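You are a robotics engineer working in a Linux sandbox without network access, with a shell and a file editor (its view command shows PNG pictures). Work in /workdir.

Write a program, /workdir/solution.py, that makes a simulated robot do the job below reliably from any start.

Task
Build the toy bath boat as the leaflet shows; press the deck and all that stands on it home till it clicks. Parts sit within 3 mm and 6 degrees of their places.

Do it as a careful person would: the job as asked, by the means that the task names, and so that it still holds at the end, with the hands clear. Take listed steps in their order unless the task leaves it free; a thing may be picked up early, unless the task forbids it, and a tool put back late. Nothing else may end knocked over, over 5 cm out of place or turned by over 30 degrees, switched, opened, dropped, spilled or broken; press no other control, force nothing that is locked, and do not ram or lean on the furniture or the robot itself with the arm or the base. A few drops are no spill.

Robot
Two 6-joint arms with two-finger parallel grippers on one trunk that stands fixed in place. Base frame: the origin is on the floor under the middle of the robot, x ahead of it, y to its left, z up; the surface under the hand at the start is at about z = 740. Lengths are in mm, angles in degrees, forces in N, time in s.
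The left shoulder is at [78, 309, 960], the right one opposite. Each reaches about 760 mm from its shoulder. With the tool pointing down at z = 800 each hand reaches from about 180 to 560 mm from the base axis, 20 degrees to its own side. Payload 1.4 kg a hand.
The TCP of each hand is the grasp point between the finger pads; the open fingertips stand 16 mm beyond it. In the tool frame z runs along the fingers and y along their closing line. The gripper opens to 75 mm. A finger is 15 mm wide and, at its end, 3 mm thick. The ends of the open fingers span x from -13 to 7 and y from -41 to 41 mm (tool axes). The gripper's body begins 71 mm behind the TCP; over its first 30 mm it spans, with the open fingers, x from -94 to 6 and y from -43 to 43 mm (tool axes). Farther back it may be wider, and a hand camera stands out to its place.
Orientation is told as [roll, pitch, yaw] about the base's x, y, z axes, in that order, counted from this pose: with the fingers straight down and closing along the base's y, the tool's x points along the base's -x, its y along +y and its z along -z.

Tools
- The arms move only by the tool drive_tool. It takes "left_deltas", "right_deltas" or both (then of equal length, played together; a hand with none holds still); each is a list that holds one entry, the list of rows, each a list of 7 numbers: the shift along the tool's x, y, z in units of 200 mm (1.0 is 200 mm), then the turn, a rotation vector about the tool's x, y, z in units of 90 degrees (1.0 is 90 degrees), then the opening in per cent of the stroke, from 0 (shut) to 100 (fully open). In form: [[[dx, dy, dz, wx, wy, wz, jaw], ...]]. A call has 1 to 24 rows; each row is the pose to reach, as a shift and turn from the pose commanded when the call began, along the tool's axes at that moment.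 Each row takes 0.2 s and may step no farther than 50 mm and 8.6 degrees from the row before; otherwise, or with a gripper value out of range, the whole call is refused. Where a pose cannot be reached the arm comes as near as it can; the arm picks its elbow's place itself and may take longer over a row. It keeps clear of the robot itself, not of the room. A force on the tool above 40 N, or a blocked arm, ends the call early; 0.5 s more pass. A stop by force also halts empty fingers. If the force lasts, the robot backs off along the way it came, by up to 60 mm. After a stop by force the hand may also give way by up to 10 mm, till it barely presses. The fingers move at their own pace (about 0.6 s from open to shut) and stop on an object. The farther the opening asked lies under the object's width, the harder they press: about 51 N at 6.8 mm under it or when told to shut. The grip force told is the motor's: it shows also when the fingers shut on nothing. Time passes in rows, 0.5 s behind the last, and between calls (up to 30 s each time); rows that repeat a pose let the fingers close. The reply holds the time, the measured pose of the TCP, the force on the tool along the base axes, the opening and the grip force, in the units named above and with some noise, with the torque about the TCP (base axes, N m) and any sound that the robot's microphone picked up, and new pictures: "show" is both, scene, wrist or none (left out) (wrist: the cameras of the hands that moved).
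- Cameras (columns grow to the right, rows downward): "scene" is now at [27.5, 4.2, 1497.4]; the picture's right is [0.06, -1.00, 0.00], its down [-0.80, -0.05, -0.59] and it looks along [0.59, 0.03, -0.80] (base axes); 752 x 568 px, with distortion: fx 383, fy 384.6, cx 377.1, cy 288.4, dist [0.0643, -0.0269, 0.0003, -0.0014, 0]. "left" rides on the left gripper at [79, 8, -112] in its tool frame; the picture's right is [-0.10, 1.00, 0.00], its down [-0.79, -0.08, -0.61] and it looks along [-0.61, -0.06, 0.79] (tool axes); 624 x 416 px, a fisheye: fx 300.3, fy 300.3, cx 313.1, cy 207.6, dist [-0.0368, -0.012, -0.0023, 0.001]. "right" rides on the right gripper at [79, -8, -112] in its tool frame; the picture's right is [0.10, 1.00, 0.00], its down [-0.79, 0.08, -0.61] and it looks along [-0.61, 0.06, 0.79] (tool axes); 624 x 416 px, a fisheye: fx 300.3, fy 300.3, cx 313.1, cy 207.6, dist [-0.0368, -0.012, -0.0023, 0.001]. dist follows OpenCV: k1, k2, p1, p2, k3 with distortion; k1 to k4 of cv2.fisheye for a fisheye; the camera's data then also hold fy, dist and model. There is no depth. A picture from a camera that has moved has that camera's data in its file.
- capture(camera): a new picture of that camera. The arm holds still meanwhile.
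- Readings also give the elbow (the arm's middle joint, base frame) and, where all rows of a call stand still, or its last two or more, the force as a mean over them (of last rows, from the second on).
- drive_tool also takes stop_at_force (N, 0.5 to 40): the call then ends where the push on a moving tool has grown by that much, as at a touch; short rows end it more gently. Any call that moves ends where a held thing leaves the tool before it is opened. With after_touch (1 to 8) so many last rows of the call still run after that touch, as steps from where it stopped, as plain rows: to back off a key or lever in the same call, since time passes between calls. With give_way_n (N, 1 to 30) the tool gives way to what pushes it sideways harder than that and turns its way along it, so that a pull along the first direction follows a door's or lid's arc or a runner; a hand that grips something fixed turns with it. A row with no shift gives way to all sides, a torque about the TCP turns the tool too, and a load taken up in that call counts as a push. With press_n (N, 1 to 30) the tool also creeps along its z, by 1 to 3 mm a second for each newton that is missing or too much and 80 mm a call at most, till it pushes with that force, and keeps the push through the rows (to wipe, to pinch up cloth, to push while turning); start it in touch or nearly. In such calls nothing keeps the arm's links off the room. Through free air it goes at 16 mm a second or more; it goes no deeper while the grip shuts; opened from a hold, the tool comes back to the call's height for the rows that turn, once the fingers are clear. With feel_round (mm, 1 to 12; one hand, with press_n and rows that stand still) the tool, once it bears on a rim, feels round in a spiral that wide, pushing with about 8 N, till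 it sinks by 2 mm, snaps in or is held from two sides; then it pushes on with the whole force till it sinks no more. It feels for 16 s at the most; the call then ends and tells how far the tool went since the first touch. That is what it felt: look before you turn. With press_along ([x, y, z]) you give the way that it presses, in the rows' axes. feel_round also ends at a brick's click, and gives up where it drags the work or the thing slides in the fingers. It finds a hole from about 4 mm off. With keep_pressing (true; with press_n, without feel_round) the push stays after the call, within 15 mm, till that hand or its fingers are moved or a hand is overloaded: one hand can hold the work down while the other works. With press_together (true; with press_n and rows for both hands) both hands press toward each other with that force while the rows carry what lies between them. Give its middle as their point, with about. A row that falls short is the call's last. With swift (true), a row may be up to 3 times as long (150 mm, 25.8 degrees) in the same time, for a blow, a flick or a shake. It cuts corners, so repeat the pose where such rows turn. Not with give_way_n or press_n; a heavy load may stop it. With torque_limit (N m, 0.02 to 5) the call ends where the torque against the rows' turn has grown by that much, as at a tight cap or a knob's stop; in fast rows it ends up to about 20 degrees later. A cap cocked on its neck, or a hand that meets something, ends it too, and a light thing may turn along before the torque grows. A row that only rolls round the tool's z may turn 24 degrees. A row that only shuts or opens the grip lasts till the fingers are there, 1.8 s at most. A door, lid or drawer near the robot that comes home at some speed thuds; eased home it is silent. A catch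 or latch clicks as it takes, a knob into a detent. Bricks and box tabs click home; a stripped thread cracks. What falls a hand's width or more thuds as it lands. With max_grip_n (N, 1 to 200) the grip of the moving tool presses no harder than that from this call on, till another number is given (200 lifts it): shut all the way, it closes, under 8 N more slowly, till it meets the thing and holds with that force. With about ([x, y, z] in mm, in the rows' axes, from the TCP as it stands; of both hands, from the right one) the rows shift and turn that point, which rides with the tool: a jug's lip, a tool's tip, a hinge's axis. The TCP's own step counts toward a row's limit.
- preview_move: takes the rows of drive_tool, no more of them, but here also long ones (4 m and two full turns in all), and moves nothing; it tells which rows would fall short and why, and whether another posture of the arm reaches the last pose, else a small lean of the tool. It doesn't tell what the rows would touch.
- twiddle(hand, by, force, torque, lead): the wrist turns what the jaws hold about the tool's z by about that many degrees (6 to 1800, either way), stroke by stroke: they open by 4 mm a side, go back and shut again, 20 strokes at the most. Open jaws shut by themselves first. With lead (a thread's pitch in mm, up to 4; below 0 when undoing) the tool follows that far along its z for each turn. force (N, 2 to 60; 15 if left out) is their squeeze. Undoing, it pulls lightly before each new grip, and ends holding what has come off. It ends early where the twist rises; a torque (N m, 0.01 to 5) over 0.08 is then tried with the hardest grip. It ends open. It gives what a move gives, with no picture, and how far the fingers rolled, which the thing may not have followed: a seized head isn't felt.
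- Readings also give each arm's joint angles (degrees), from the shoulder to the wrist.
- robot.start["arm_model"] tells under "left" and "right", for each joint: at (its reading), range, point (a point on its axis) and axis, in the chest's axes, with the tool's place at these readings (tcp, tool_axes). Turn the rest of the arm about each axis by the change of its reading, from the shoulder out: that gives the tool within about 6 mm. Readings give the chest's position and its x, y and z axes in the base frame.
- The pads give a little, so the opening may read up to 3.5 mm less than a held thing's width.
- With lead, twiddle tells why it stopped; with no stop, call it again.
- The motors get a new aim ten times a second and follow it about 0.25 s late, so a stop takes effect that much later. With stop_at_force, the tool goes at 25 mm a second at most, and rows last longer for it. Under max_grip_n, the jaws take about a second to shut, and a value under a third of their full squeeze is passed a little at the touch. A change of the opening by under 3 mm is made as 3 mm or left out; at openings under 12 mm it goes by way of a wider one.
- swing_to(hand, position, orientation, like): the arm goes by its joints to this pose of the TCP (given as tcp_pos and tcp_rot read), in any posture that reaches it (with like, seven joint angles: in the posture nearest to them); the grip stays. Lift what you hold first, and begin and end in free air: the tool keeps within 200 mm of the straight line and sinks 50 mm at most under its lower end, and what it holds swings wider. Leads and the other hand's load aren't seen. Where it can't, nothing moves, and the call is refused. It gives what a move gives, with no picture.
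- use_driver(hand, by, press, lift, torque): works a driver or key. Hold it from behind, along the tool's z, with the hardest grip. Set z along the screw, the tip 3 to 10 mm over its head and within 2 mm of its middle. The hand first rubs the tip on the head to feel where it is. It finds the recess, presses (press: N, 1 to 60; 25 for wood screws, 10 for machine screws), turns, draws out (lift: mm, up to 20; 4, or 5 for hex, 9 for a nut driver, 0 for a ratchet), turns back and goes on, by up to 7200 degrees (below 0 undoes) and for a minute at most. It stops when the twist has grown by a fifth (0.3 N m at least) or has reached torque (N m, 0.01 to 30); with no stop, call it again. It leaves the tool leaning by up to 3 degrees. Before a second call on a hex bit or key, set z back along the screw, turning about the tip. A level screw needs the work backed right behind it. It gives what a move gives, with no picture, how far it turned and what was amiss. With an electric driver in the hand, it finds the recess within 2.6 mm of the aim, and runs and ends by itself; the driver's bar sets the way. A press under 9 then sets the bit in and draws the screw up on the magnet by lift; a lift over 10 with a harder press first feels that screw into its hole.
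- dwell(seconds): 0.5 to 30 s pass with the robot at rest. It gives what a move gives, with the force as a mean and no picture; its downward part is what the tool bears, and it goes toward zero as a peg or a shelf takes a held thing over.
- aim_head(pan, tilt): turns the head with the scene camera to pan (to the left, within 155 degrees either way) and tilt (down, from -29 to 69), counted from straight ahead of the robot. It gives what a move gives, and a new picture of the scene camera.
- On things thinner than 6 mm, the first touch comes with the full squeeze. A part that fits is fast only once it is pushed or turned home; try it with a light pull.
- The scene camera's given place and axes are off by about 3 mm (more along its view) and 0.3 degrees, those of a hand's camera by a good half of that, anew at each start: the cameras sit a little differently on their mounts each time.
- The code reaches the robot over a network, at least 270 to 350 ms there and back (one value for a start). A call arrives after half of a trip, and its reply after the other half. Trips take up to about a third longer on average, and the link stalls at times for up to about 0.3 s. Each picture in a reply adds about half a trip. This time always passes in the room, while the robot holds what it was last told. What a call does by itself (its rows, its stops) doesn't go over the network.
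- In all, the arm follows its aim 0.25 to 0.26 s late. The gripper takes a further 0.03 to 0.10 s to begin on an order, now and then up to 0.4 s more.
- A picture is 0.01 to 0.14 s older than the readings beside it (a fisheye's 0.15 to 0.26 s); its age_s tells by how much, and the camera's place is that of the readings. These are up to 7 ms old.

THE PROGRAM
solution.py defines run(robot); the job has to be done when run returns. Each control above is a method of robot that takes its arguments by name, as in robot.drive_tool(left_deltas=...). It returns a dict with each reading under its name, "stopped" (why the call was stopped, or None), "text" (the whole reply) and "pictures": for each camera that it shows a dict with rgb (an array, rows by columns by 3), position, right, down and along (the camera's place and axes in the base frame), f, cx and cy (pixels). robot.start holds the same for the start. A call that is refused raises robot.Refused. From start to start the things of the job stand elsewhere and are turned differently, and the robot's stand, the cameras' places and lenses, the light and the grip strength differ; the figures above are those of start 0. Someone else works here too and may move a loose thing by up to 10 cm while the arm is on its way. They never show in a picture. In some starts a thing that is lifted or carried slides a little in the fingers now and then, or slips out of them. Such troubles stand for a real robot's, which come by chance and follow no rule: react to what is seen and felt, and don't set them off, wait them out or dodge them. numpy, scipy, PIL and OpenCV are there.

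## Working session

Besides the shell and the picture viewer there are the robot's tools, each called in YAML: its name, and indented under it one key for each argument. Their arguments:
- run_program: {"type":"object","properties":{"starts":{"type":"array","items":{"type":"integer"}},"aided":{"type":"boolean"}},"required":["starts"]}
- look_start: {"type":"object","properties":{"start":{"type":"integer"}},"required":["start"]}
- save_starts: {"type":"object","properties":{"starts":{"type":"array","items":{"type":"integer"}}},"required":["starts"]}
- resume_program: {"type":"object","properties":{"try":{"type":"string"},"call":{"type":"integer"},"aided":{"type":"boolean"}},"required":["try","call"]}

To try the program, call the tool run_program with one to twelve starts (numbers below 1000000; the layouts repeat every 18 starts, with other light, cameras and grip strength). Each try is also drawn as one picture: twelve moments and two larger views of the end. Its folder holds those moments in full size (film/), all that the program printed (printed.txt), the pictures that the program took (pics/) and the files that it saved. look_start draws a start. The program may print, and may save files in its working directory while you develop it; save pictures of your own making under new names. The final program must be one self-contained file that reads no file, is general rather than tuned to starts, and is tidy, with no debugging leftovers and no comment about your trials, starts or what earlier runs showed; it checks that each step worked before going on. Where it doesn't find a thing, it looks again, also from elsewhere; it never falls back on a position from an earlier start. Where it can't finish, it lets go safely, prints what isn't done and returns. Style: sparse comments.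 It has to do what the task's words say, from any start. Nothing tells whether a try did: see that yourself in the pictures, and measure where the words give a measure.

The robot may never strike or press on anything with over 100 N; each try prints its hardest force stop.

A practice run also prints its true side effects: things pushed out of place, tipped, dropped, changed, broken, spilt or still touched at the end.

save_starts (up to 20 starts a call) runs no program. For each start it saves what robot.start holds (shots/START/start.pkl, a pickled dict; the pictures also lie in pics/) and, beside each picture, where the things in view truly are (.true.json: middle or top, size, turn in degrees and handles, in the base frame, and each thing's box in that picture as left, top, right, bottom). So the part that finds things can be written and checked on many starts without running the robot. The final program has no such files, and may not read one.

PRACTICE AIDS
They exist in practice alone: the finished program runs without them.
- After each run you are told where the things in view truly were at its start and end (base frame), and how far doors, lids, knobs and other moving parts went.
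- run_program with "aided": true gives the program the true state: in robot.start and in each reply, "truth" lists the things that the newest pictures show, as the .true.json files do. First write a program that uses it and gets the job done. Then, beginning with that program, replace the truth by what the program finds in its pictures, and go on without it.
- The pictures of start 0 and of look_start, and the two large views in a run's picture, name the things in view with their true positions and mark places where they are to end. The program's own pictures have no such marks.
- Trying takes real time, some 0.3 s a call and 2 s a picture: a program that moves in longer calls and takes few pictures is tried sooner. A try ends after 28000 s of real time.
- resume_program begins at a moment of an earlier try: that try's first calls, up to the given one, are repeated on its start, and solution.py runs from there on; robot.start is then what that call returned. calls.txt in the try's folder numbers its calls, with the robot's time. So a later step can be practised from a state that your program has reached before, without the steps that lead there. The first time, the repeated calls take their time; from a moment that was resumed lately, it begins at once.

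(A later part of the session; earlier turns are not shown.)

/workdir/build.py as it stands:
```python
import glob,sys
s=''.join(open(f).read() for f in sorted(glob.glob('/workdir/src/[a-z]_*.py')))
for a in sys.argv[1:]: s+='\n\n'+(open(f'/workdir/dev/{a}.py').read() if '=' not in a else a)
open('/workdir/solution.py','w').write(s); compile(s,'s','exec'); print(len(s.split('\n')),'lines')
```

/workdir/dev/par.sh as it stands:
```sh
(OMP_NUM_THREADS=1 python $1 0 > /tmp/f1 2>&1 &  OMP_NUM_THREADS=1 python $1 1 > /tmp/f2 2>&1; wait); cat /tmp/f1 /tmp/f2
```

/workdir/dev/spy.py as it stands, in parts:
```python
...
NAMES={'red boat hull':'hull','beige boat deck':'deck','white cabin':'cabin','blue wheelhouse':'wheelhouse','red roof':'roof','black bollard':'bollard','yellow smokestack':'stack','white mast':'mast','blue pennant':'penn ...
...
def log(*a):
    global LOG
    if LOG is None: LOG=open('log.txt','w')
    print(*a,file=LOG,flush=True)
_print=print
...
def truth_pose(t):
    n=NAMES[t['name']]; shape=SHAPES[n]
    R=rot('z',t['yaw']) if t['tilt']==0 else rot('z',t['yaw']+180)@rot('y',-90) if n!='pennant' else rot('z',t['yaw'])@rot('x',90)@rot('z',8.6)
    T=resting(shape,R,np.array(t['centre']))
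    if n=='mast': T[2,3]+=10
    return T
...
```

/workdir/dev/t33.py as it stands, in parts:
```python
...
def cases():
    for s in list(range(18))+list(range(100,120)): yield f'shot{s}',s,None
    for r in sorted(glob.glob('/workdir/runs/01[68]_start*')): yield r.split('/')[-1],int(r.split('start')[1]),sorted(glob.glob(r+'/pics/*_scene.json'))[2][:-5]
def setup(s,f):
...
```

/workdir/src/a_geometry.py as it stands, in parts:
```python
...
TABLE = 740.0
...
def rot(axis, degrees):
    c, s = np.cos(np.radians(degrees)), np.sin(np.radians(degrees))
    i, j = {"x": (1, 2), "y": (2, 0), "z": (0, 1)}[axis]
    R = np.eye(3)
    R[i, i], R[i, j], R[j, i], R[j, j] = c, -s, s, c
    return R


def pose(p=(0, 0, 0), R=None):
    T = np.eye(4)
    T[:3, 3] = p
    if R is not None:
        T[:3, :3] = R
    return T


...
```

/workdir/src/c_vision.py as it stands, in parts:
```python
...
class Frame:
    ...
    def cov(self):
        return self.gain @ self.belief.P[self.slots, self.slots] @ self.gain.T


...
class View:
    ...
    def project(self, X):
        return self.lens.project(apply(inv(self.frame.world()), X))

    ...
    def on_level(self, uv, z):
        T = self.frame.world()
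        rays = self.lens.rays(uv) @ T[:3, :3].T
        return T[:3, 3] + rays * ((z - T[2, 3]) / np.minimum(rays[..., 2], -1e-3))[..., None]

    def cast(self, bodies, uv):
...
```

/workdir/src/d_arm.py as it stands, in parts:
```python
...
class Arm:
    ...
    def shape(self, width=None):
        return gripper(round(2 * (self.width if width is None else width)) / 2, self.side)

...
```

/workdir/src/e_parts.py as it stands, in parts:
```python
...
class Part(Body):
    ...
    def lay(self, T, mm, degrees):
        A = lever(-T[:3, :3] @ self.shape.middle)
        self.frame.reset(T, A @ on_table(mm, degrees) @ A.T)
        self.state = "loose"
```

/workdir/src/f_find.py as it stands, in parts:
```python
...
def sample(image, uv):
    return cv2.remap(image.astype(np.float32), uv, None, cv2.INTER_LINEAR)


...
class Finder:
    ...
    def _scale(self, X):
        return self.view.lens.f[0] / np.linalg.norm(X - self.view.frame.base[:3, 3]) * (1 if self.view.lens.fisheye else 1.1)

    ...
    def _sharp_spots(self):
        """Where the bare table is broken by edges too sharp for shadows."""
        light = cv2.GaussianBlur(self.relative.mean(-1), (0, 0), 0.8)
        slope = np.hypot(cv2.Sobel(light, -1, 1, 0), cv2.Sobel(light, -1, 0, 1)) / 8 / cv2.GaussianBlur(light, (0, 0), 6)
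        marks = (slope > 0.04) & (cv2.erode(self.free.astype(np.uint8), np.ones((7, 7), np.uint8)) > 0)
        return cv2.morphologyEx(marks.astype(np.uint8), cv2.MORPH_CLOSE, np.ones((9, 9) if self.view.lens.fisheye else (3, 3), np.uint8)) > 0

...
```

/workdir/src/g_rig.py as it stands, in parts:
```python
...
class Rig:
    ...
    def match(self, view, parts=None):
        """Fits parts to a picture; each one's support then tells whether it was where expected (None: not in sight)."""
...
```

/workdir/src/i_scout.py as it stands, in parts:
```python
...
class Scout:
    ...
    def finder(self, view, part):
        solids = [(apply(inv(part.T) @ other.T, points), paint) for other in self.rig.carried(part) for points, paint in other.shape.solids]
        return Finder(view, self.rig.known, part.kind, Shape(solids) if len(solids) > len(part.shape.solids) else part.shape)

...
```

```bash
cd /workdir && cat src/g_rig.py src/d_arm.py
```

```text
# ---------------------------------------------------------------- moving and looking

LEAD = np.r_[9.0, 9.0, 12.0, np.radians([1.5, 1.5, 1.5])]
HOVER = 35.0


class Setback(Exception):
    """Something did not go as planned; the job takes stock and tries again."""


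class Rig:
    def __init__(self, robot):
        self.robot, self.belief = robot, Belief()
        self.arms = [Arm(name, self.belief) for name in HANDS]
        self.head = Frame(np.eye(4), Frame(np.eye(4)), self.belief, self.belief.grow(spread(2, 2, 3.5, 0.3, 0.3, 0.3)))
        self.parts = [Part(kind, self.belief) for kind in ["hull"] + [step.kind for step in STEPS.values()] + ["board"]]
        self.hull, self.board = self.parts[0], self.parts[-1]
        self.clicks = 0
        self.note(robot.start)
        for arm in self.arms:
            arm.aim = arm.reading
            arm.mount.base = inv(arm.aim) @ camera_pose(robot.start["pictures"][arm.name])

    @property
    def known(self):
        return [part for part in self.parts if all(p.state != "lost" for p in self.parts if p.frame in part.frame.chain())]

    def carried(self, part):
        """A part and all that is fitted on it."""
        return [other for other in self.parts if part.frame in other.frame.chain()]

    def belied(self, part, least=SEEN):
        """Whether the last picture should have shown a part, with what is fitted on it, and did not."""
        return sum((other.support - least) * other.edges for other in self.carried(part) if other.support is not None) < 0

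    def note(self, reply):
        for arm in self.arms:
            arm.read(reading_pose(reply, arm.name))
            arm.width, arm.force = reply[arm.name + "_grip_width"], np.array(reply[arm.name + "_ft_force"])
        self.clicks += any(word in line for line in reply.get("text", "").splitlines() if "heard" in line for word in ("snap", "click"))

    def drive(self, arm, aims, mm=40.0, degrees=7.0):
        """Plays commanded poses, in steps of at most that size, and slowly enough for the joints' offsets to keep up."""
        path, offsets = [arm.aim], [arm.offsets(arm.nearest(T)) for T in [arm.aim] + aims]
        for aim, change in zip(aims, np.abs(np.diff(offsets, axis=0)).max(1)):
            path += between(path[-1], aim, mm, degrees, change / 0.65)
        for first in range(1, len(path), 24):
            steps = [inv(arm.aim) @ T for T in path[first:first + 24]]
            rows = [np.r_[T[:3, 3] / 200, np.degrees(rotvec(T[:3, :3])) / 90, arm.jaw / OPEN * 100].tolist() for T in steps]
            reply = self.robot.drive_tool(**{arm.name + "_deltas": [rows]}, max_grip_n=arm.squeeze, show="none")
            self.note(reply)
            arm.aim, arm.parked = path[first:first + 24][-1], False
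            if reply["stopped"] or "out of reach" in reply["text"]:
                arm.aim, arm.adrift = arm.reading, True
                raise Setback(f"the {arm.name} arm stopped: {reply['stopped'] or 'out of reach'}")

    def set_jaws(self, arm, width, squeeze=None):
        arm.jaw, arm.squeeze = min(width, OPEN), squeeze or arm.squeeze
        for _ in range(4):
            before = arm.width
            self.drive(arm, [arm.aim] * 3)
            if abs(arm.width - before) < 0.4 or abs(arm.width - arm.jaw) < 1.5:
                break

    def glide(self, arm, T, mm=15.0):
        """A short straight move to a true pose."""
        self.drive(arm, [arm.as_read(step) for step in between(arm.hand.T, T, mm, 5)], mm + 10)

    def lift(self, arm, height=HOVER):
        self.glide(arm, shifted(arm.hand.T, UP * height), 8)

    def settle(self, arm, T, tolerance=0.7, span=25.0, height=1.5, tries=8):
        """Corrects for the joints' friction until the tool, and what lies within span of it, is at T."""
        target = arm.as_read(T)
        for k in range(tries + 1):
            error = gap(target, arm.reading)
            miss = max(np.linalg.norm(error[:2]), abs(error[2]) * tolerance / height, np.linalg.norm(error[3:]) * span)
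            if miss < tolerance * (1 + 0.08 * k) or k == tries:
                return miss
            lead = gap(arm.aim, target)
            lead = np.clip(lead + 0.6 * error, -LEAD, LEAD) if k or (np.abs(lead) < LEAD).all() else np.zeros(6)
            self.drive(arm, [arm.forward(arm.nearest(nudge(target, lead)))])

    def lower(self, arm, T):
        """Goes straight down toward T until it is there or something holds the tool up."""
        target, stalls = arm.as_read(T), 0
        for _ in range(30):
            error, height = gap(target, arm.reading), arm.reading[2, 3]
            if -error[2] < 0.3 or stalls >= 2 and height - arm.aim[2, 3] > 9:
                return
            step = np.r_[0.5 * error[:2], -min(2.0, 1.2 - error[2]), 0.3 * error[3:]]
            self.drive(arm, [arm.forward(arm.nearest(nudge(arm.aim, step)))])
            stalls = stalls + 1 if height - arm.reading[2, 3] < 0.25 * -step[2] else 0

    def press(self, arm, force):
        self.drive(arm, [arm.pushing(arm.reading, -UP * force)] * 2, 6, 2)

    def room(self, arm, T, limit, width=None, load=None, without=()):
        """The gap, up to the limit, between the arm with its hand at T and its load (shape, pose in the hand) and the parts."""
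        movers = [(arm.shape(width), T)] + ([(load[0], T @ load[1])] if load else [])
        limit, forearm = min(limit, platform_gap(T) - 8), arm.forearm(T)
        for part in self.known:
            if part.state != "held" and part not in without:
                there = part.T
                limit = part.shape.distance(apply(inv(there), forearm), limit + 42) - 42
                for shape, place in movers:
                    limit = clearance(shape, place, part.shape, there, limit)
        return limit

    def raised(self, arm, T, height, load):
        points = arm.shape().extremes if load is None else np.r_[arm.shape().extremes, apply(load[1], load[0].extremes)]
        for _ in range(2):
            T = arm.forward(arm.nearest(shifted(T, UP * max(0.0, TABLE + height - apply(T, points)[:, 2].min()))))
        return T

    def travel(self, arm, goal):
        """With the other arm aside, goes up, across by the joints and down, as low as the parts allow."""
        for other in self.arms:
            if other is not arm:
                self.park(other)
        self._travel(arm, goal)

    def _travel(self, arm, goal):
        load = (arm.load.shape, arm.load.frame.T) if arm.load else None
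        routes, blind = [], len(self.known) < len(self.parts)
        for height in (45, 80, 125, 175, 210)[2 * blind:]:
            qa, qb = (arm.nearest(self.raised(arm, T, height, load)) for T in (arm.hand.T, goal))
            n = int(np.ceil(np.abs((qb - qa) * [1.6, 1.4, 1, 1, 1, 1]).max() / 6 + 1e-6))
            over = [self.raised(arm, arm.forward(qa + (qb - qa) * k / n), height, load) for k in range(n + 1)]
            up, down = between(arm.hand.T, over[0], 25, 5), between(over[-1], goal, 25, 5)
            room = min(min(self.room(arm, T, 18, load=load) for T in over), min(self.room(arm, T, 2, load=load) for T in up + down) + 16)
            routes.append((room, up + over[1:] + down))
            if room >= 17.9:
                break
        self.drive(arm, [arm.as_read(T) for T in max(routes, key=lambda route: route[0])[1]], 48, 7.4)

    def park(self, arm):
        if not arm.parked:
            self._travel(arm, pose((200, 520 * arm.side, 985), rot("z", 58 * arm.side) @ TOOL_DOWN))
            if arm.adrift:
                # After a stop only an absolute move tells again which pose is commanded.
                turned = Rotation.from_matrix(arm.aim[:3, :3] @ TOOL_DOWN).as_euler("xyz", degrees=True)
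                self.note(self.robot.swing_to(hand=arm.name, position=arm.aim[:3, 3].tolist(), orientation=turned.tolist()))
            arm.parked, arm.adrift = True, False

    def view(self, arm=None):
        """A new picture from an arm's camera, or from the head's."""
        camera = arm.name if arm else "scene"
        picture = self.robot.capture(camera=camera)["pictures"][camera]
        if arm:
            arm.read(camera_pose(picture) @ inv(arm.mount.base))
        else:
            self.head.parent.base = camera_pose(picture)
        return View(picture, arm.mount if arm else self.head, [Body(a.shape(), a.hand) for a in self.arms])

    def calibrate_mount(self, arm):
        """Finds the camera's place on the hand from the outline of the open fingers."""
        view = self.view(arm)
        view.blockers = []
        _, self.belief.P = self.belief.fit([(view, Body(gripper(round(arm.width, 1), arm.side, False), arm.hand))], reaches=(10, 6, 4, 2, 2))

    def match(self, view, parts=None):
        """Fits parts to a picture; each one's support then tells whether it was where expected (None: not in sight)."""
        belief, bodies, close = self.belief, self.known, view.lens.fisheye
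        prior, eye = belief.x.copy(), view.frame.world()[:3, 3]
        for part in parts or bodies:
            part.support = None
        outlines = [Outline(view, part, bodies) for part in parts or bodies if not close or np.linalg.norm(part.middle - eye) < 600]
        outlines = [outline for outline in outlines if outline.trust.sum() >= 5]
        shifts = []
        for outline in outlines:
            reach = min(3 * belief.doubt(view, outline.body) + 3, 70)
            shift, score = outline.search(reach, 2.0 if reach > 12 else 1.0)
            if score > (0.4 if outline.trust.mean() > 0.7 else 0.2):
                shifts.append((outline, shift))
        if shifts:
            belief.slide(shifts, prior)
        seen = [outline.body for outline in outlines]
        for reaches in ((5, 3) if close else (2.5, 2), (2,)):
            if seen:
                outlines, P = belief.fit([(view, part) for part in seen], bodies, reaches, prior)
                for outline in outlines:
                    outline.body.support, outline.body.edges = outline.support(), outline.trust.sum()
                seen = [part for part in seen if part.support > SEEN]
        if seen:
            belief.P = P
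        else:
            belief.x = prior

    def allow_slide(self, view, part):
        """Lets a held part lie elsewhere in the fingers if the picture is then clearly better explained."""
        belief, before, supports = self.belief, part.frame.T, []
        A = lever(before[:3, 3] - part.grasp.pad)
        x, P, slide = belief.x, belief.P, A @ spread(1.5, 0.1, 3, 0.3, 5, 0.3) @ A.T
        for share in (0, 1):
            belief.x, belief.P = x.copy(), P.copy()
            part.frame.loosen(share * slide)
            self.match(view, [part])
            supports.append(part.support or 0.0)
        belief.x, belief.P = x, P
        if supports[1] > supports[0] + 0.12:
            part.frame.loosen(slide)

    def follow_wheels(self, view, axle):
        """The axle spins freely in its notches; takes the turn of its paddles that suits the picture."""
        def support(T):
            axle.frame.base = T
            return Outline(view, axle, self.known).match(2).support()

        axle.frame.base = max([axle.frame.base @ pose(R=rot("y", a)) for a in range(-20, 25, 5)], key=support)
        axle.frame.loosen(spread(0.1, 0.5, 0, 0, 3, 0))
        self.match(view, [axle])

    def look(self, arm):
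        """Takes in a picture of a hand's camera; if nothing in it is where expected, another one, trusting the arm less."""
        for again in (True, False):
            view = self.view(arm)
            if arm.load:
                self.allow_slide(view, arm.load)
            x, P = self.belief.x.copy(), self.belief.P.copy()
            self.match(view)
            supports = [part.support for part in self.known if part.support is not None and part.state != "held"]
            if not again or max(supports, default=1) > 0.5:
                break
            self.belief.x, self.belief.P = x, P
            self.belief.fade(arm.rest, 1.0, spread(5, 5, 5, 1.2, 1.2, 1.2))
        for part in self.known:
            if part.kind == "axle" and part.state == "fitted" and part.support is not None and part.support < 0.6:
                self.follow_wheels(view, part)
            elif part.state == "loose":
                part.frame.loosen(on_table(0.15, 0.15))
        return view

# ---------------------------------------------------------------- the arms

OPEN, FIRM, GENTLE = 75.0, 200.0, 12.0
JOINT_LOW = np.array([-148.0, -88, 24, -88, 2, -118])
JOINT_HIGH = np.array([173.0, 118, 175, 88, 178, 118])
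JOINT_ZERO = np.array([0.0, 0, 90, 0, 90, 0])
LINKS = np.array([[20, 0, 0], [0, 0, 264], [245, 0, 60], [74, 0, 0], [35, 0, 0], [131.3, 0, -44]])
FLANGE = np.array([[0.0, 0, 1], [0, 1, 0], [-1, 0, 0]])
STIFFNESS = np.radians([80.0, 80, 80, 10, 10, 10]) * 1000
LINK_KG = np.array([1.5, 1.0, 0.4, 0.4, 0.7])
ERROR_SIGMAS = np.r_[0.5, 1.0, 0.6, 3.5, 1.0, 3.5, 0.01, 0.05, 0.1, 0.4, 0.4, 0.2, [0.2] * 6, [4.0] * 3, 0.3, 1.0, [0.7] * 2]
# The readings make up for most of the shift that comes with a tilt of the wrist; mm for each degree.
MADE_UP = np.outer([3.9, 0, -0.6, 0, 0, 0], np.eye(6)[3])
ERROR_REST = spread(0.4, 0.4, 0.4, 0.1, 0.1, 0.12)
PLATFORM_FRONT, PLATFORM_TOP = 154.0, 893.0
HAND_CORNERS = np.r_[box(78, 96, -23, 23, -138, -112), box(-97, 6, -44, 44, -86, -60), box(-77, -10, -33, 33, -212, -210)[:4], [(0, 0, FINGERTIP)]]


def platform_gap(T):
    """How far the hand, at one or many poses, keeps from the platform that the arms stand on."""
    X = T[..., :3, :3] @ HAND_CORNERS.T + T[..., :3, 3:]
    return np.maximum(X[..., 0, :] - PLATFORM_FRONT, X[..., 2, :] - PLATFORM_TOP).min(-1)


class Arm:
    """Kinematics of one arm, and a linear model of how its true pose differs from the one it reads."""

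    def __init__(self, name, belief):
        self.name, self.side, self.belief = name, 1 if name == "left" else -1, belief
        self.foot = np.array([60.0, 300.0 * self.side, 960.0])
        self.signs = np.array([-self.side, 1, 1, 1, self.side, -self.side])
        self.rest = belief.grow(ERROR_REST)
        slots = slice(self.rest.start, belief.grow(np.diag(ERROR_SIGMAS ** 2)).stop)
        self.hand = Frame(np.eye(4), None, belief, slots)
        self.mount = Frame(np.eye(4), self.hand, belief, belief.grow(spread(1.5, 1.0, 1.6, 0.15, 0.15, 0.15)))
        self.q = self.reading = self.aim = self.width = self.force = self.load = None
        self.jaw, self.squeeze, self.parked, self.adrift = OPEN, FIRM, False, False

    def skeleton(self, q):
        """Axes and places of the joints, and the tool's pose."""
        R, p, axes, places = np.eye(3), self.foot, [], []
        for axis, sign, degrees, link in zip("zyyyzx", self.signs, q - JOINT_ZERO, LINKS):
            axes.append(sign * R[:, "xyz".index(axis)])
            places.append(p)
            R = R @ rot(axis, sign * degrees)
            p = p + R @ link
        return np.array(axes), np.array(places), pose(p, R @ FLANGE)

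    def forward(self, q):
        return self.skeleton(q)[2]

    def joints(self, T, least_elbow=14.0):
        """Joint angles for one or many tool poses; the elbow comes out at its least where the pose is too far."""
        R = T[..., :3, :3]
        wrist = T[..., :3, 3] - 44 * R[..., 0] - 166.3 * R[..., 2] - self.foot
        pan = np.arctan2(wrist[..., 1], wrist[..., 0])
        c, s = np.cos(pan)[..., None], np.sin(pan)[..., None]
        out, side = c * R[..., 0, :] + s * R[..., 1, :], c * R[..., 1, :] - s * R[..., 0, :]
        pitch = np.arctan2(-R[..., 2, 2], out[..., 2])
        r = np.hypot(wrist[..., 0], wrist[..., 1]) - 20 - 74 * np.cos(pitch)
        z = wrist[..., 2] + 74 * np.sin(pitch)
        upper, lower = 264.0, np.hypot(245, 60)
        bend = np.arccos(np.clip((r * r + z * z - upper ** 2 - lower ** 2) / (2 * upper * lower), -1, 1))
        bend = np.maximum(bend, np.radians(least_elbow) - np.arctan2(60, 245))
        shoulder = np.arctan2(r, z) - np.arctan2(lower * np.sin(bend), upper + lower * np.cos(bend))
        elbow = bend + np.arctan2(60, 245) - np.pi / 2
        q = np.stack([pan, shoulder, elbow, pitch - shoulder - elbow, np.arcsin(np.clip(side[..., 2], -1, 1)),
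                      np.arctan2(side[..., 0], side[..., 1])], -1)
        return wrap(np.degrees(q)) * self.signs + JOINT_ZERO

    def nearest(self, T):
        """Joint angles within the limits that come near a pose."""
        return np.clip(self.joints(T, JOINT_LOW[2] + 1), JOINT_LOW + 1, JOINT_HIGH - 1)

    def strain(self, T, margin=1.0):
        """What poses cost for lying near the joints' limits or close to the robot; infinite beyond them."""
        q = self.joints(T)
        room = np.minimum(q - JOINT_LOW, JOINT_HIGH - q)
        cost = (np.maximum(1 - room / [30, 20, 55, 20, 30, 25], 0) ** 2 * 3).sum(-1)
        wrist = T[..., :3, 3] - 44 * T[..., :3, 0] - 166 * T[..., :3, 2]
        cramped = (np.linalg.norm((wrist - self.foot)[..., :2], axis=-1) < 150) | (wrist[..., 0] < 130) | (platform_gap(T) < 22)
        return np.where((room.min(-1) > margin) & ~cramped, cost, np.inf)

    def pushing(self, T, force):
        """The pose to command so that the tool, held up at T, pushes with this force."""
        q = self.joints(T)
        return self.forward(q + np.degrees(self.jacobian(q)[:3].T @ force) / STIFFNESS)

    def shape(self, width=None):
        return gripper(round(2 * (self.width if width is None else width)) / 2, self.side)

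    def forearm(self, T):
        """Points along the middle of the links between elbow and hand."""
        places = self.skeleton(self.nearest(T))[1]
        return np.concatenate([np.linspace(a, b, n) for a, b, n in zip(places[2:], places[3:], (10, 4, 3))])

    def jacobian(self, q):
        axes, places, T = self.skeleton(q)
        return np.radians(np.r_[np.cross(axes, T[:3, 3] - places).T, axes.T])

    def error_terms(self, q):
        axes, places, T = self.skeleton(q)
        J = self.jacobian(q)
        centres = np.array([places[1:3].mean(0), places[2:4].mean(0), places[4], places[5], apply(T, [-34, 0, -80])])
        sag = np.array([axes[j] @ np.cross(LINK_KG[max(j - 1, 0):] @ (centres[max(j - 1, 0):] - places[j]), -UP) for j in range(6)]) / 102
        lean = np.radians(np.r_[np.cross(np.eye(3), T[:3, 3] - self.foot).T, np.eye(3)])[:, :2]
        lengths = np.r_[unit(np.diff(places[1:4], axis=0)).T, np.zeros((3, 2))]
        return np.c_[np.eye(6), J + MADE_UP, J * sag, J * np.radians(q - [0, 30, 100, 40, 90, 0]), np.eye(6)[:, :3], lean, lengths]

    def offsets(self, q):
        """How far the joints truly lie off these readings; this grows fast as the arm stretches."""
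        return np.linalg.solve(self.jacobian(q), self.error_terms(q) @ self.belief.x[self.hand.slots])

    def read(self, T):
        q = self.nearest(T)
        if self.q is not None:
            keep = np.exp(-np.abs(q - self.q).max() / 60 - 0.002)
            self.belief.fade(self.rest, keep, (1 - keep ** 2) * ERROR_REST)
        self.q, self.reading, self.hand.gain = q, T, self.error_terms(q)
        true = T @ inv(self.forward(q)) @ self.forward(q + self.offsets(q))
        self.hand.base = nudge(true, -self.hand.gain @ self.belief.x[self.hand.slots])

    def solve(self, T):
        """The readings with which the tool truly is at T or as near as it safely gets, and the miss in mm."""
        reading = T
        for _ in range(10):
            q = self.nearest(reading)
            while abs((offsets := self.offsets(q))[2]) > 21 and q[2] < 70:
                q += [0, -1, 2, -1, 0, 0]
            miss = gap(T, self.forward(q + offsets))
            reading = nudge(self.forward(q), miss)
            if np.linalg.norm(miss[:3]) < 0.1:
                break
        return q, np.linalg.norm(miss[:3]) + 100 * np.linalg.norm(miss[3:])

    def as_read(self, T):
        return self.forward(self.solve(T)[0])

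    def reaches(self, *poses):
        return all(miss < 1 and np.isfinite(self.strain(self.forward(q), 0)) for q, miss in map(self.solve, poses))


def reading_pose(reply, hand):
    R = Rotation.from_euler("xyz", reply[hand + "_tcp_rot"], degrees=True).as_matrix()
    return pose(reply[hand + "_tcp_pos"], R @ TOOL_DOWN)
```

```bash
cd /workdir && cat src/h_plan.py src/e_parts.py
```

```text
# ---------------------------------------------------------------- planning

# A move of one part: the arm, its grasp, how far the jaws open at either end, where the part goes and what that costs.
Move = collections.namedtuple("Move", "arm grasp opening release goal cost", defaults=[0.0])
DETOUR = 1.5
SPOTS = np.array([(x, y) for x in range(270, 500, 40) for y in range(-400, 401, 40)], float)
# A part that is let go leaning this much still comes to stand.
ASLANT = [rot(axis, degrees) for axis in "xy" for degrees in (8, -8)]


def slant(T):
    """What tool poses cost for leaning, above all sideways."""
    return 2 * (1 + T[..., 2, 2]) + 12 * T[..., 2, 1] ** 2


def lowest(arm, T, width):
    """How high over the table the hand is at one or many poses; its body counts as lower than its fingertips."""
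    points = arm.shape(width).extremes
    return (T[..., 2, :3] @ points.T + T[..., 2, 3:] - np.where(points[:, 2] < -20, 5.0, 0.0)).min(-1) - TABLE


def distance_from(spots, part):
    """How near a part comes to any of these spots on the table."""
    return np.linalg.norm(spots[:, None] - apply(part.T, part.shape.probes[::5])[:, :2], axis=2).min()


def unlikeness(part, places, T):
    """How far many poses of a part are from one, a turn by 15 degrees counting as 55 mm."""
    return np.linalg.norm((places - T)[:, :3] @ np.r_[part.shape.middle, 1], axis=1) + 150 * np.linalg.norm((places - T)[:, :3, :3], axis=(1, 2))


def cheaper(direct, roundabout):
    return roundabout if not direct or roundabout and roundabout.cost + DETOUR < direct.cost else direct


class Planner:
    def __init__(self, rig):
        self.rig = rig

    def others(self, part):
        carried = self.rig.carried(part)
        return [other for other in self.rig.known if other not in carried]

    def opening(self, arm, part, place, g, extras=(12.0, 7.0)):
        """How far the jaws can be open round a part lying at place, on the way down and up; None if there is no room."""
        T, grazing = place @ g.T, g.pad in CORNERS
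        way = [shifted(T, UP * up) for up in (0, 10, 22, HOVER)]
        if not arm.reaches(T, way[2]) or clearance(arm.shape(g.hold.width + 2.5), T, part.shape, place, 1.0) < 0.1:
            return None
        for extra in (6.0,) if grazing else extras:
            width = min(g.hold.width + extra, OPEN)
            if (lowest(arm, T, width) > (-1.0 if grazing else 0.2)
                    and all(clearance(arm.shape(width), step, part.shape, place, 1.0) > 0.3 for step in way)
                    and all(self.rig.room(arm, step, 2.0, width, without=self.rig.carried(part)) > 0.9 for step in way)):
                return width
        return None

    def fitting(self, part, seat):
        """The move that takes an upright part straight to its place on the boat, or None."""
        options = []
        for arm in self.rig.arms:
            for g in fitting_grasps(part.kind):
                there = g.cost + arm.strain(seat @ g.T)
                options += [(there + arm.strain(part.T @ alike @ g.T), arm, g, alike) for alike in likenesses(part.kind)]
        for cost, arm, g, alike in sorted(options, key=lambda option: option[0]):
            if not np.isfinite(cost):
                break
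            turned = g._replace(T=alike @ g.T)
            opening = self.opening(arm, part, part.T, turned)
            release = opening and self.opening(arm, part, seat, g, (8.0, 5.0))
            if release:
                return Move(arm, turned, opening, release, seat @ inv(alike))
        return None

    def fitting_strain(self, kind, places, seat):
        """For many upright places of a part, what its best grasp for the boat would cost there."""
        best = np.full(len(places), np.inf)
        for arm in self.rig.arms:
            for g in fitting_grasps(kind):
                there = g.cost + arm.strain(seat @ g.T)
                for alike in likenesses(kind)[::1 if KINDS[kind].symmetry else 3] if np.isfinite(there) else ():
                    best = np.minimum(best, there + arm.strain(places @ (alike @ g.T), 12))
        return best

    def shared_grasps(self, arm, part, *places):
        """What each grasp costs for keeping clear of the table with the part lying in all these ways."""
        _, Ts, costs = all_grasps(part.kind)
        for place in places:
            costs = costs + np.where(lowest(arm, place @ Ts, 14) < -1, np.inf, slant(place @ Ts))
        return costs

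    def righting_strain(self, part, places):
        """For many places of a part lying one way, what the best grasp that could stand it up would cost there."""
        grasps, best = all_grasps(part.kind)[0], np.full(len(places), np.inf)
        for arm in self.rig.arms:
            costs = np.min([self.shared_grasps(arm, part, places[0], resting(part.shape, R, np.zeros(2))) + 3 * (R[2, 2] < 1)
                            for R in [np.eye(3)] + ASLANT], 0)
            usable = (k for k in np.argsort(costs)[:min(300, np.isfinite(costs).sum())]
                      if clearance(arm.shape(grasps[k].hold.width + 2.5), grasps[k].T, part.shape, np.eye(4), 1.0) > 0.1)
            for k in itertools.islice(usable, 12):
                best = np.minimum(best, costs[k] + arm.strain(places @ grasps[k].T))
        return best

    def places(self, part, R, keep_off):
        """Resting poses at the free spots of the table, turned every way about the vertical, and what they cost."""
        taken = np.concatenate([apply(other.T, other.shape.probes[::5])[:, :2] for other in self.others(part)] + [keep_off])
        room = np.linalg.norm(SPOTS[:, None] - taken, axis=2).min(1) - part.shape.radius
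        costs = np.maximum(0, 1 - room / 90) * 2 + np.linalg.norm(SPOTS - part.middle[:2], axis=1) / 400
        free = np.flatnonzero(room > min(25, np.sort(room)[-8]))
        free = free[np.argsort(costs[free])[:45]]
        turns = [resting(part.shape, rot("z", a) @ R, np.zeros(2)) for a in range(0, 360, 15)]
        places = np.array([shifted(T, np.r_[spot, 0]) for spot in SPOTS[free] for T in turns])
        tried = sum(unlikeness(part, places, T) < 70 for T in part.tried)
        return places, np.repeat(costs[free], len(turns)) + 3.0 * tried

    def put_down(self, arm, part, g, places, costs):
        """The cheapest of these resting poses for a part in a grasp: its cost, the jaws' opening there and the pose."""
        costs = costs + arm.strain(places @ g.T)
        for k in np.argsort(costs)[:6]:
            if np.isfinite(costs[k]) and all(clearance(part.shape, places[k], other.shape, other.T, 12) >= 12 for other in self.others(part)):
                release = self.opening(arm, part, places[k], g)
                if release:
                    return costs[k], release, places[k]
        return np.inf, None, None

    def transfer(self, part, places, costs):
        """The cheapest move that takes a part to one of these resting poses, or None."""
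        places, costs = places[np.isfinite(costs)], costs[np.isfinite(costs)]
        if not len(places):
            return None
        grasps, Ts, _ = all_grasps(part.kind)
        options = []
        for arm in self.rig.arms:
            cost = self.shared_grasps(arm, part, part.T, places[0]) + arm.strain(part.T @ Ts)
            options += [(cost[k], arm, grasps[k]) for k in np.flatnonzero(np.isfinite(cost))]
        least, best, tested = np.inf, None, 0
        for cost, arm, g in sorted(options, key=lambda option: option[0]):
            if cost + costs.min() >= least or tested > (40 if best else 400):
                break
            if cost + (costs + arm.strain(places @ g.T)).min() < least:
                opening, tested = self.opening(arm, part, part.T, g), tested + 1
                total, release, goal = self.put_down(arm, part, g, places, cost + costs) if opening else (np.inf, None, None)
                if total < least:
                    least, best = total, Move(arm, g, opening, release, goal, total)
        return best

    def standing(self, part, seat, keep_off):
        """The cheapest move that stands a part up within easy reach, or None."""
        strain = self.fitting_strain(part.kind, self.places(part, np.eye(3), keep_off)[0], seat)
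        for R in [np.eye(3)] + ASLANT * (not part.upright):
            places, costs = self.places(part, R, keep_off)
            move = self.transfer(part, places, costs + strain + 3 * (R[2, 2] < 1))
            if move:
                return move
        return None

    def sequel(self, part, place, seat, keep_off):
        """What it would cost to stand a part up from another place."""
        base, part.frame.base = part.frame.base, place @ inv(part.T) @ part.frame.base
        move = self.standing(part, seat, keep_off)
        part.frame.base = base
        return move.cost if move else 25.0

    def shifting(self, part, seat, keep_off):
        """The cheapest move that lays a part where it can well be stood up, with the cost of both; or None."""
        moves = []
        for R in sorted(rests(part.kind), key=lambda R: angle(R[2], part.T[2, :3]))[:1 if part.upright else None]:
            places, costs = self.places(part, R, keep_off)
            hoped = self.righting_strain(part, places)
            while len(moves) < 8 and (move := self.transfer(part, places, costs + hoped)):
                distance = unlikeness(part, places, move.goal)
                excess = self.sequel(part, move.goal, seat, keep_off) - hoped[distance.argmin()]
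                moves.append(move._replace(cost=move.cost + excess))
                if excess < 2.5:
                    return min(moves, key=lambda move: move.cost)
                costs = costs + 4.0 * (distance < 90)
        return min(moves, key=lambda move: move.cost, default=None)

    def staging(self, part, seat, keep_off):
        move = self.standing(part, seat, keep_off)
        if move and (part.upright or move.cost < 4 + DETOUR):
            return move
        return cheaper(move, self.shifting(part, seat, keep_off))

    def pull(self, part):
        """How to draw a part nearer with the back of a finger laid on it: the arm, the tool's pose there and the stroke."""
        probes, options = apply(part.T, part.shape.probes), []
        top = probes[:, 2].max()
        for arm in self.rig.arms:
            out, hand = unit((part.middle - arm.foot) * [1, 1, 0]), arm.shape(OPEN)
            tipping = probes[probes @ out < (probes @ out).min() + 0.45 * (probes[:, 2] - TABLE)]
            for lean, roll, swing, beyond in itertools.product((72, 66, 58, 48), (90, -90), (0, 12, -12), (40, 28, 20, 15, 11, 7)):
                R = rot("z", heading(out) + swing) @ rot("y", -lean) @ TOOL_DOWN @ rot("z", roll)
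                tip = np.array([0.4, -np.sign(R[2, 1]) * (OPEN / 2 + 3), FINGERTIP])
                T = pose(np.r_[(part.middle + out * beyond)[:2], top + 14] - R @ tip, R)
                if not arm.reaches(shifted(T, out * 2)):
                    continue
                while (drop := clearance(hand, T, part.shape, part.T, 8.0)) > 0.3 and lowest(arm, T, OPEN) > 0:
                    T = shifted(T, -UP * max(drop, 0.5))
                if lowest(arm, T, OPEN) < 1 or hand.distance(apply(inv(T), tipping), 2.0) < 1:
                    continue
                # The stroke ends before a part that rolls gets to the fingertip.
                way = [shifted(T, UP * 20)] + [shifted(T, -out * mm) for mm in range(0, min(2 * beyond + 5, max(41, int(part.shape.radius))), 9)]
                way = list(itertools.takewhile(lambda step: arm.reaches(step) and self.rig.room(arm, step, 4.0, OPEN, without=[part]) > 3, way))
                if len(way) > 3:
                    cost = lean / 24 + abs(swing) / 20 - min(beyond, 16) / 5 - len(way) / 4 + arm.strain(T) / 3
                    options.append((cost, arm, T, (way[-1] - T)[:3, 3]))
        return min(options, key=lambda option: option[0])[1:] if options else None

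    def lookouts(self, point, radius=0.0, without=()):
        """Poses from which a hand's camera has a point close and clear before it, the best first, each from another side."""
        options, sights = [], []
        for arm, swing, lean, back in itertools.product(self.rig.arms, (0, -40, 40), (-15, 0, 15, 30, 45), (0, 45, 90, 150)):
            R = rot("z", heading(point - arm.foot) + swing) @ rot("y", -lean) @ TOOL_DOWN
            T = pose(point - R[:, 2] * (70 + 0.7 * radius + back), R)
            cost = arm.strain(T) + abs(swing) / 60 + abs(lean) / 40 + back / 40 + 1.0 * arm.parked
            if np.isfinite(cost) and lowest(arm, T, OPEN) > 35:
                options.append((cost, arm, T))
        for _, arm, T in sorted(options, key=lambda option: option[0]):
            eye = apply(T, arm.mount.T[:3, 3])
            line = np.linspace(point, eye, 40)
            hidden = any(part.shape.distance(apply(inv(part.T), line), 12) < 12 for part in self.rig.known if part not in without)
            if not hidden and all(angle(eye - point, sight) > 18 for sight in sights) and arm.reaches(T) and self.rig.room(arm, T, 20, OPEN) > 19:
                sights.append(eye - point)
                yield arm, T


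# ---------------------------------------------------------------- the parts and their places

X_AXIS, Y_AXIS = np.eye(3)[:2]
DEEP, SHORT = (0.0, 0.0, 5.5), (0.4, 0.0, 10.5)
# Points on the pads that may meet a hold, with what they cost; with the pads' very corners, a finger may graze the table.
CORNERS = ((4.9, 0.0, 14.0), (-4.7, 0.0, 13.4))
PAD_POINTS = {DEEP: 0.0, SHORT: 0.4, (3.2, 0.0, 12.0): 1.2, (-3.5, 0.0, 11.5): 1.2, (0.4, 0.0, 13.0): 2.5, CORNERS[0]: 5.0, CORNERS[1]: 5.0}

# A hold: its middle, the line the jaws close along (None round the part's z), its width and what it costs.
Hold = collections.namedtuple("Hold", "middle axis width cost")
# A kind of part: how many turns about z look alike (0: all), its pad point for fitting, and its holds, that for fitting first.
Kind = collections.namedtuple("Kind", "symmetry pad holds")
KINDS = {
    "hull": Kind(1, DEEP, [Hold((x, 0, 30), Y_AXIS, 58, abs(x) / 60) for x in (0, -40, 32, -80)] + [Hold((-100.8, 0, 33), X_AXIS, 3, 3)]),
    "ballast": Kind(2, SHORT, [Hold((0, 0, 13.5), Y_AXIS, 22, 0), Hold((0, 0, 11), X_AXIS, 40, 0.3)]),
    "axle": Kind(2, SHORT, [Hold((0, y, 0), X_AXIS, 5, 0) for y in (8, -8, 0)] + [Hold((0, y, 12), Y_AXIS, 14, 2) for y in (38, -38)]),
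    "deck": Kind(1, SHORT, [Hold((-12, 0, 18.8), Y_AXIS, 28.4, 0), Hold((-10, 0, 10), Y_AXIS, 58, 0.2), Hold((-17.1, 0, 18.4), X_AXIS, 66.4, 0.8),
                            Hold((-79.5, 0, 28), None, 11.4, 4)]),
    "bollard": Kind(0, DEEP, [Hold((0, 0, 13), None, 15, 0)]),
    "ring": Kind(0, SHORT, [Hold((0, 0, 6.6), None, 32, 0)]),
    "cabin": Kind(1, DEEP, [Hold((0, 0, 22), Y_AXIS, 40, 0), Hold((24.2, 0, 33.5), X_AXIS, 15.8, 2), Hold((-4.1, 0, 33.5), None, 9.8, 4)]),
    "stack": Kind(0, DEEP, [Hold((0, 0, 35), None, 18, 0.5), Hold((0, 0, 24), None, 18, 0), Hold((0, 0, 6), None, 18, 1.5)]),
    "wheelhouse": Kind(1, DEEP, [Hold((0, 0, 19), Y_AXIS, 36, 0), Hold((0, 0, 17), X_AXIS, 26, 0)]),
    "roof": Kind(2, SHORT, [Hold((0, 0, 6.6), Y_AXIS, 44, 0), Hold((0, 0, 6.6), X_AXIS, 30, 0), Hold((0, 0, 16), None, 5.6, 3)]),
    "beacon": Kind(0, SHORT, [Hold((0, 0, 7), None, 15, 0)]),
    "mast": Kind(0, DEEP, [Hold((0, 0, 46), None, 9.4, 0)]),
    "pennant": Kind(1, DEEP, [Hold((0, 0, 14), None, 12, 0), Hold((0, 0, 10.5), UP, 21, 0)]),
    "board": Kind(2, None, []),
}

REVERSIBLE = ("ballast", "axle", "ring")
APT_TO_LIE = ("stack", "wheelhouse", "pennant")
MAST_PEGS = ((-40.5, 0, 9.8), (40.5, 0, 9.8))

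# A step of the leaflet: the part, the step it stands on, its place there, the height at which it first meets that, whether it clicks.
Step = collections.namedtuple("Step", "kind on place entry clicks")
STEPS = {
    "ballast": Step("ballast", "hull", (28.2, 0, 3.6), 6.0, False),
    "axle": Step("axle", "hull", (-14.1, 0, 28.9), 13.6, False),
    "deck": Step("deck", "hull", (0, 0, 32.7), 8.0, True),
    "port bollard": Step("bollard", "deck", (42.2, 16.1, 12.8), 6.6, True),
    "starboard bollard": Step("bollard", "deck", (42.2, -16.1, 12.8), 6.6, True),
    "lower ring": Step("ring", "deck", (-79.5, 0, 12.8), 20.8, False),
    "upper ring": Step("ring", "deck", (-79.5, 0, 21.9), 11.7, False),
    "cabin": Step("cabin", "deck", (-17.1, 0, 12.8), 8.0, True),
    "aft stack": Step("stack", "cabin", (-28.2, 0, 28.1), 8.0, True),
    "fore stack": Step("stack", "cabin", (-4.1, 0, 28.1), 8.0, True),
    "wheelhouse": Step("wheelhouse", "cabin", (24.2, 0, 28.1), 7.7, True),
    "roof": Step("roof", "wheelhouse", (0, 0, 25.9), 6.1, True),
    "beacon": Step("beacon", "roof", (0, 0, 10.8), 8.2, True),
    "mast": Step("mast", "deck", (72.4, 0, 12.8), 10.6, True),
    "pennant": Step("pennant", "mast", (0, 0, 80.4), 9.6, True),
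}

# A grasp: the tool's pose in the part's axes, and the hold it uses.
Grasp = collections.namedtuple("Grasp", "T hold pad cost")


def grasp(hold, closing, approach, pad, cost=0.0):
    R = np.c_[np.cross(closing, approach), closing, approach]
    return Grasp(pose(hold.middle - R @ pad, R), hold, pad, cost + hold.cost)


def likenesses(kind):
    n = KINDS[kind].symmetry or 24
    return [pose(R=rot("z", 360 * k / n)) for k in range(n)]


def apart(kind, A, B):
    """By how many degrees two poses of a part differ in looks."""
    R = A[:3, :3].T @ B[:3, :3]
    if not KINDS[kind].symmetry:
        return angle(R[2], UP)
    return min(np.degrees(np.linalg.norm(rotvec(R @ alike[:3, :3]))) for alike in likenesses(kind))


@functools.lru_cache(maxsize=None)
def fitting_grasps(kind):
    """Grasps from straight above with the jaws across the boat (along it for the axle), in the axes of the part's place."""
    _, pad, holds = KINDS[kind]
    if kind == "axle":
        return [grasp(hold, s * X_AXIS, -UP, pad) for hold, s in zip(holds, (1, -1))]
    turns = (0, 180, 45, -45) if kind in ("ring", "stack") else (0, 180)
    return [grasp(holds[0], rot("z", a) @ -Y_AXIS, -UP, pad, abs(a) % 180 / 150) for a in turns]


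@functools.lru_cache(maxsize=None)
def all_grasps(kind):
    grasps = []
    for hold in KINDS[kind].holds:
        lines = [rot("z", a) @ X_AXIS for a in np.arange(0, 360, 7.5)] if hold.axis is None else [hold.axis, -hold.axis]
        for closing in lines:
            for a in np.radians(np.arange(0, 360, 5)):
                approach = turn(closing * a) @ (X_AXIS if closing[2] else -UP)
                grasps += [grasp(hold, closing, approach, pad, cost) for pad, cost in PAD_POINTS.items()]
    return grasps, np.array([g.T for g in grasps]), np.array([g.cost for g in grasps])


@functools.lru_cache(maxsize=None)
def rests(kind):
    """The ways in which a part can lie on the table, upright first."""
    found = []
    for down in [-UP] + [s * axis for axis in (X_AXIS, Y_AXIS) for s in (-1, 1)] + [UP]:
        R = SHAPES[kind].toppled(aligning(down, -UP))
        alike = [T[:3, :3] @ R[2] * s for T in likenesses(kind) for s in ((1, -1) if kind in REVERSIBLE else (1,))]
        if all(angle(up, other[2]) > 25 for up in alike for other in found):
            found.append(R)
    return found


def resting(shape, R, xy):
    """The pose in which a shape so turned lies on the table with its middle over xy."""
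    return pose(np.r_[xy[:2] - (R @ shape.middle)[:2], TABLE - (shape.extremes @ R[2]).min()], R)


def on_table(mm, degrees):
    return spread(mm, mm, 0.1, 0.1, 0.1, degrees)


class Part(Body):
    """A thing of the job; its state is lost, loose, held or fitted."""

    def __init__(self, kind, belief):
        super().__init__(SHAPES[kind], Frame(np.eye(4), None, belief, belief.grow(on_table(1, 1))))
        self.kind, self.state, self.fallen, self.edges, self.tried = kind, "lost", False, 0.0, []
        self.support = self.grasp = self.origin = None

    @property
    def T(self):
        return self.frame.world()

    @property
    def middle(self):
        return apply(self.T, self.shape.middle)

    @property
    def upright(self):
        return self.T[2, 2] > 0.95 or self.kind == "axle" and abs(self.T[2, 1]) < 0.2

    @property
    def ways(self):
        return rests(self.kind)[:None if self.fallen or self.kind in APT_TO_LIE else 1]

    def lay(self, T, mm, degrees):
        A = lever(-T[:3, :3] @ self.shape.middle)
        self.frame.reset(T, A @ on_table(mm, degrees) @ A.T)
        self.state = "loose"
```

```bash
cd /workdir && python build.py spy >/dev/null && cd dev && cat > t37.py <<'EOF'
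from t33 import *
for k,(tag,s,f) in enumerate(cases()):
    if k%2!=int(sys.argv[1]): continue
    if not f and s<100: continue
    job,view,T=setup(s,f); rig=job.rig; B=[t for t in T if NAMES[t['name']]=='ballast']
    if not B: continue
    uv=view.project(np.array(B[0]['centre'],float))
    if np.isfinite(view.cast(view.blockers,uv[None])[0][0]) or s in(107,109): continue
    for t in T:
        if NAMES[t['name']]!='ballast': next(p for p in rig.parts if p.kind==NAMES[t['name']] and p.state=='lost').lay(truth_pose(t),1.5,2)
        if t['name']=='white mast': M=rot('z',t['yaw']); rig.board.lay(pose(np.r_[t['centre'][:2],740]+M@[40.5,0,0],M),1,1)
    rig.match(view); rig.match(view)
    part=rig.parts[1]; F=job.scout.finder(view,part)
    marks=F._sharp_spots()
    n,lab,stats,centres=cv2.connectedComponentsWithStats(marks.astype(np.uint8))
    rows=[]
    for i in range(1,n):
        area=stats[i,4]; c=centres[i]
        if not F.table[int(c[1]),int(c[0])]: continue
        sc=F._scale(view.on_level(c,TABLE+10)); share=area/sc**2/F.shape.area
        if not(0.07<share<3 and area>5): continue
        ys,xs=np.nonzero(lab==i); ev=np.linalg.eigvalsh(np.cov(xs,ys))
        r=F.shape.radius*sc; a=np.linspace(0,2*np.pi,24,endpoint=False)
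        ring=(c+ (1.3*r+3)*np.c_[np.cos(a),np.sin(a)]).astype(np.float32)[None]
        fr=sample(F.free,ring)>0.9
        bare=sample(F.maps[0],ring)[fr].mean() if fr.any() else 0
        rows.append((np.linalg.norm(c-uv)<8,share,np.sqrt(ev[0]/ev[1]),np.sqrt(ev[1])/r,bare))
    solution._print(tag,len(rows),'TRUE',*[np.round(r[1:],2) for r in rows if r[0]],'| junk',*[np.round(r[1:],2) for r in sorted([r for r in rows if not r[0]],key=lambda r:abs(np.log(r[1]/1.2))-r[2]-r[4])[:2]],flush=True)
EOF
bash par.sh t37.py
```

```text
shot100 15 TRUE [0.8 0.4 0.6 1. ] | junk [0.6 0.4 0.6 1. ] [0.6 0.1 1.1 0.9]
shot102 5 TRUE [0.7 0.7 0.4 1. ] | junk [0.7 0.2 0.6 0.9] [0.2 0.2 0.4 0.9]
shot104 15 TRUE [1.2 0.5 0.6 1. ] | junk [0.8 0.6 0.6 0.9] [0.5 0.7 0.4 1. ]
shot106 10 TRUE [1.1 0.2 1.1 0.7] | junk [1.8 0.2 2.3 1. ] [0.6 0.1 1.1 1. ]
shot108 7 TRUE [1.1 1.  0.4 1. ] | junk [0.2 0.3 0.3 1. ] [0.2 0.1 0.5 1. ]
shot110 13 TRUE | junk [0.7 0.3 0.6 0.7] [1.  0.  2.6 0.1]
shot112 13 TRUE [1.1 0.6 0.6 1. ] | junk [0.3 0.4 0.4 1. ] [0.2 0.9 0.2 1. ]
shot116 7 TRUE [1.2 0.9 0.5 1. ] | junk [0.2 0.2 0.4 1. ] [0.2 0.1 0.5 1. ]
shot118 16 TRUE [1.4 0.6 0.6 1. ] | junk [0.7 0.2 0.8 0.9] [0.5 0.2 0.7 1. ]
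016_start0 11 TRUE [0.8 0.9 0.4 1. ] | junk [1.4 0.8 1.  0.8] [1.6 0.5 1.8 0.8]
016_start11 9 TRUE [1.  0.5 0.6 1. ] | junk [2.1 0.1 3.7 1. ] [0.4 0.1 1.2 1. ]
016_start3 16 TRUE [1.5 0.5 0.7 1. ] | junk [1.3 0.1 2.2 1. ] [1.3 0.1 2.2 1. ]
018_start1 19 TRUE [1.5 0.8 0.6 1. ] | junk [1.  0.6 0.7 1. ] [1.5 0.6 1.  1. ]
018_start13 11 TRUE [1.3 0.7 0.6 1. ] | junk [1.  0.4 1.  0.9] [2.  0.4 1.3 0.7]
018_start15 10 TRUE [1.4 0.7 0.6 0.9] | junk [1.5 0.8 1.2 1. ] [0.7 0.1 1.3 1. ]
018_start17 26 TRUE [2.5 0.8 0.9 1. ] | junk [0.9 0.4 1.2 1. ] [2.  0.7 1.5 0.8]
018_start5 14 TRUE [0.9 0.9 0.5 1. ] | junk [2.3 0.8 0.9 0.8] [0.4 0.6 0.3 1. ]
018_start7 11 TRUE [1.1 0.7 0.6 1. ] | junk [0.7 0.1 1.3 1. ] [2.  0.  3.6 1. ]
shot101 8 TRUE [1.  0.6 0.6 1. ] | junk [1.  0.4 0.8 1. ] [0.9 0.3 0.9 0.8]
shot105 16 TRUE | junk [0.7 0.5 0.7 0.5] [0.5 0.1 1.2 1. ]
shot111 14 TRUE [1.5 0.5 0.7 1. ] | junk [1.2 0.1 1.5 1. ] [1.8 0.5 1.2 1. ]
shot113 13 TRUE [1.  0.9 0.5 1. ] | junk [0.8 0.1 1.8 1. ] [0.6 0.1 1.1 0.8]
shot115 12 TRUE [0.9 0.6 0.6 1. ] | junk [1.3 0.2 1.8 1. ] [0.7 0.1 1.5 1. ]
shot119 4 TRUE [1.  0.6 0.6 1. ] | junk [1.  0.  1.8 0.4] [0.2 0.3 0.3 1. ]
016_start10 14 TRUE [1.1 0.6 0.6 1. ] | junk [0.7 0.4 0.7 1. ] [1.8 0.1 3.5 1. ]
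016_start2 24 TRUE [1.1 0.6 0.6 1. ] | junk [0.7 0.6 0.6 0.8] [0.8 0.2 1.6 0.9]
016_start8 12 TRUE [1.  0.7 0.5 1. ] | junk [1.3 0.1 1.7 0.5] [2.  0.1 2.4 0.9]
018_start12 24 TRUE [1.9 0.6 0.7 1. ] | junk [1.4 0.5 1.4 0.9] [1.1 0.1 1.8 1. ]
018_start14 18 TRUE [1.  0.4 0.6 1. ] | junk [1.6 0.  2.7 0.9] [1.  0.1 1.7 0.7]
018_start16 8 TRUE [1.2 0.8 0.5 1. ] | junk [1.2 0.1 2.3 1. ] [0.3 0.3 0.4 1. ]
018_start4 10 TRUE [1.1 0.6 0.5 1. ] | junk [1.6 0.8 1.  0.7] [1.5 0.  2.4 1. ]
018_start6 9 TRUE [0.9 0.6 0.5 1. ] | junk [1.6 0.6 0.8 0.8] [0.4 0.3 0.4 1. ]
018_start9 10 TRUE [1.1 0.5 0.6 1. ] | junk [1.  0.3 1.2 1. ] [0.9 0.1 1.4 0.7]
```

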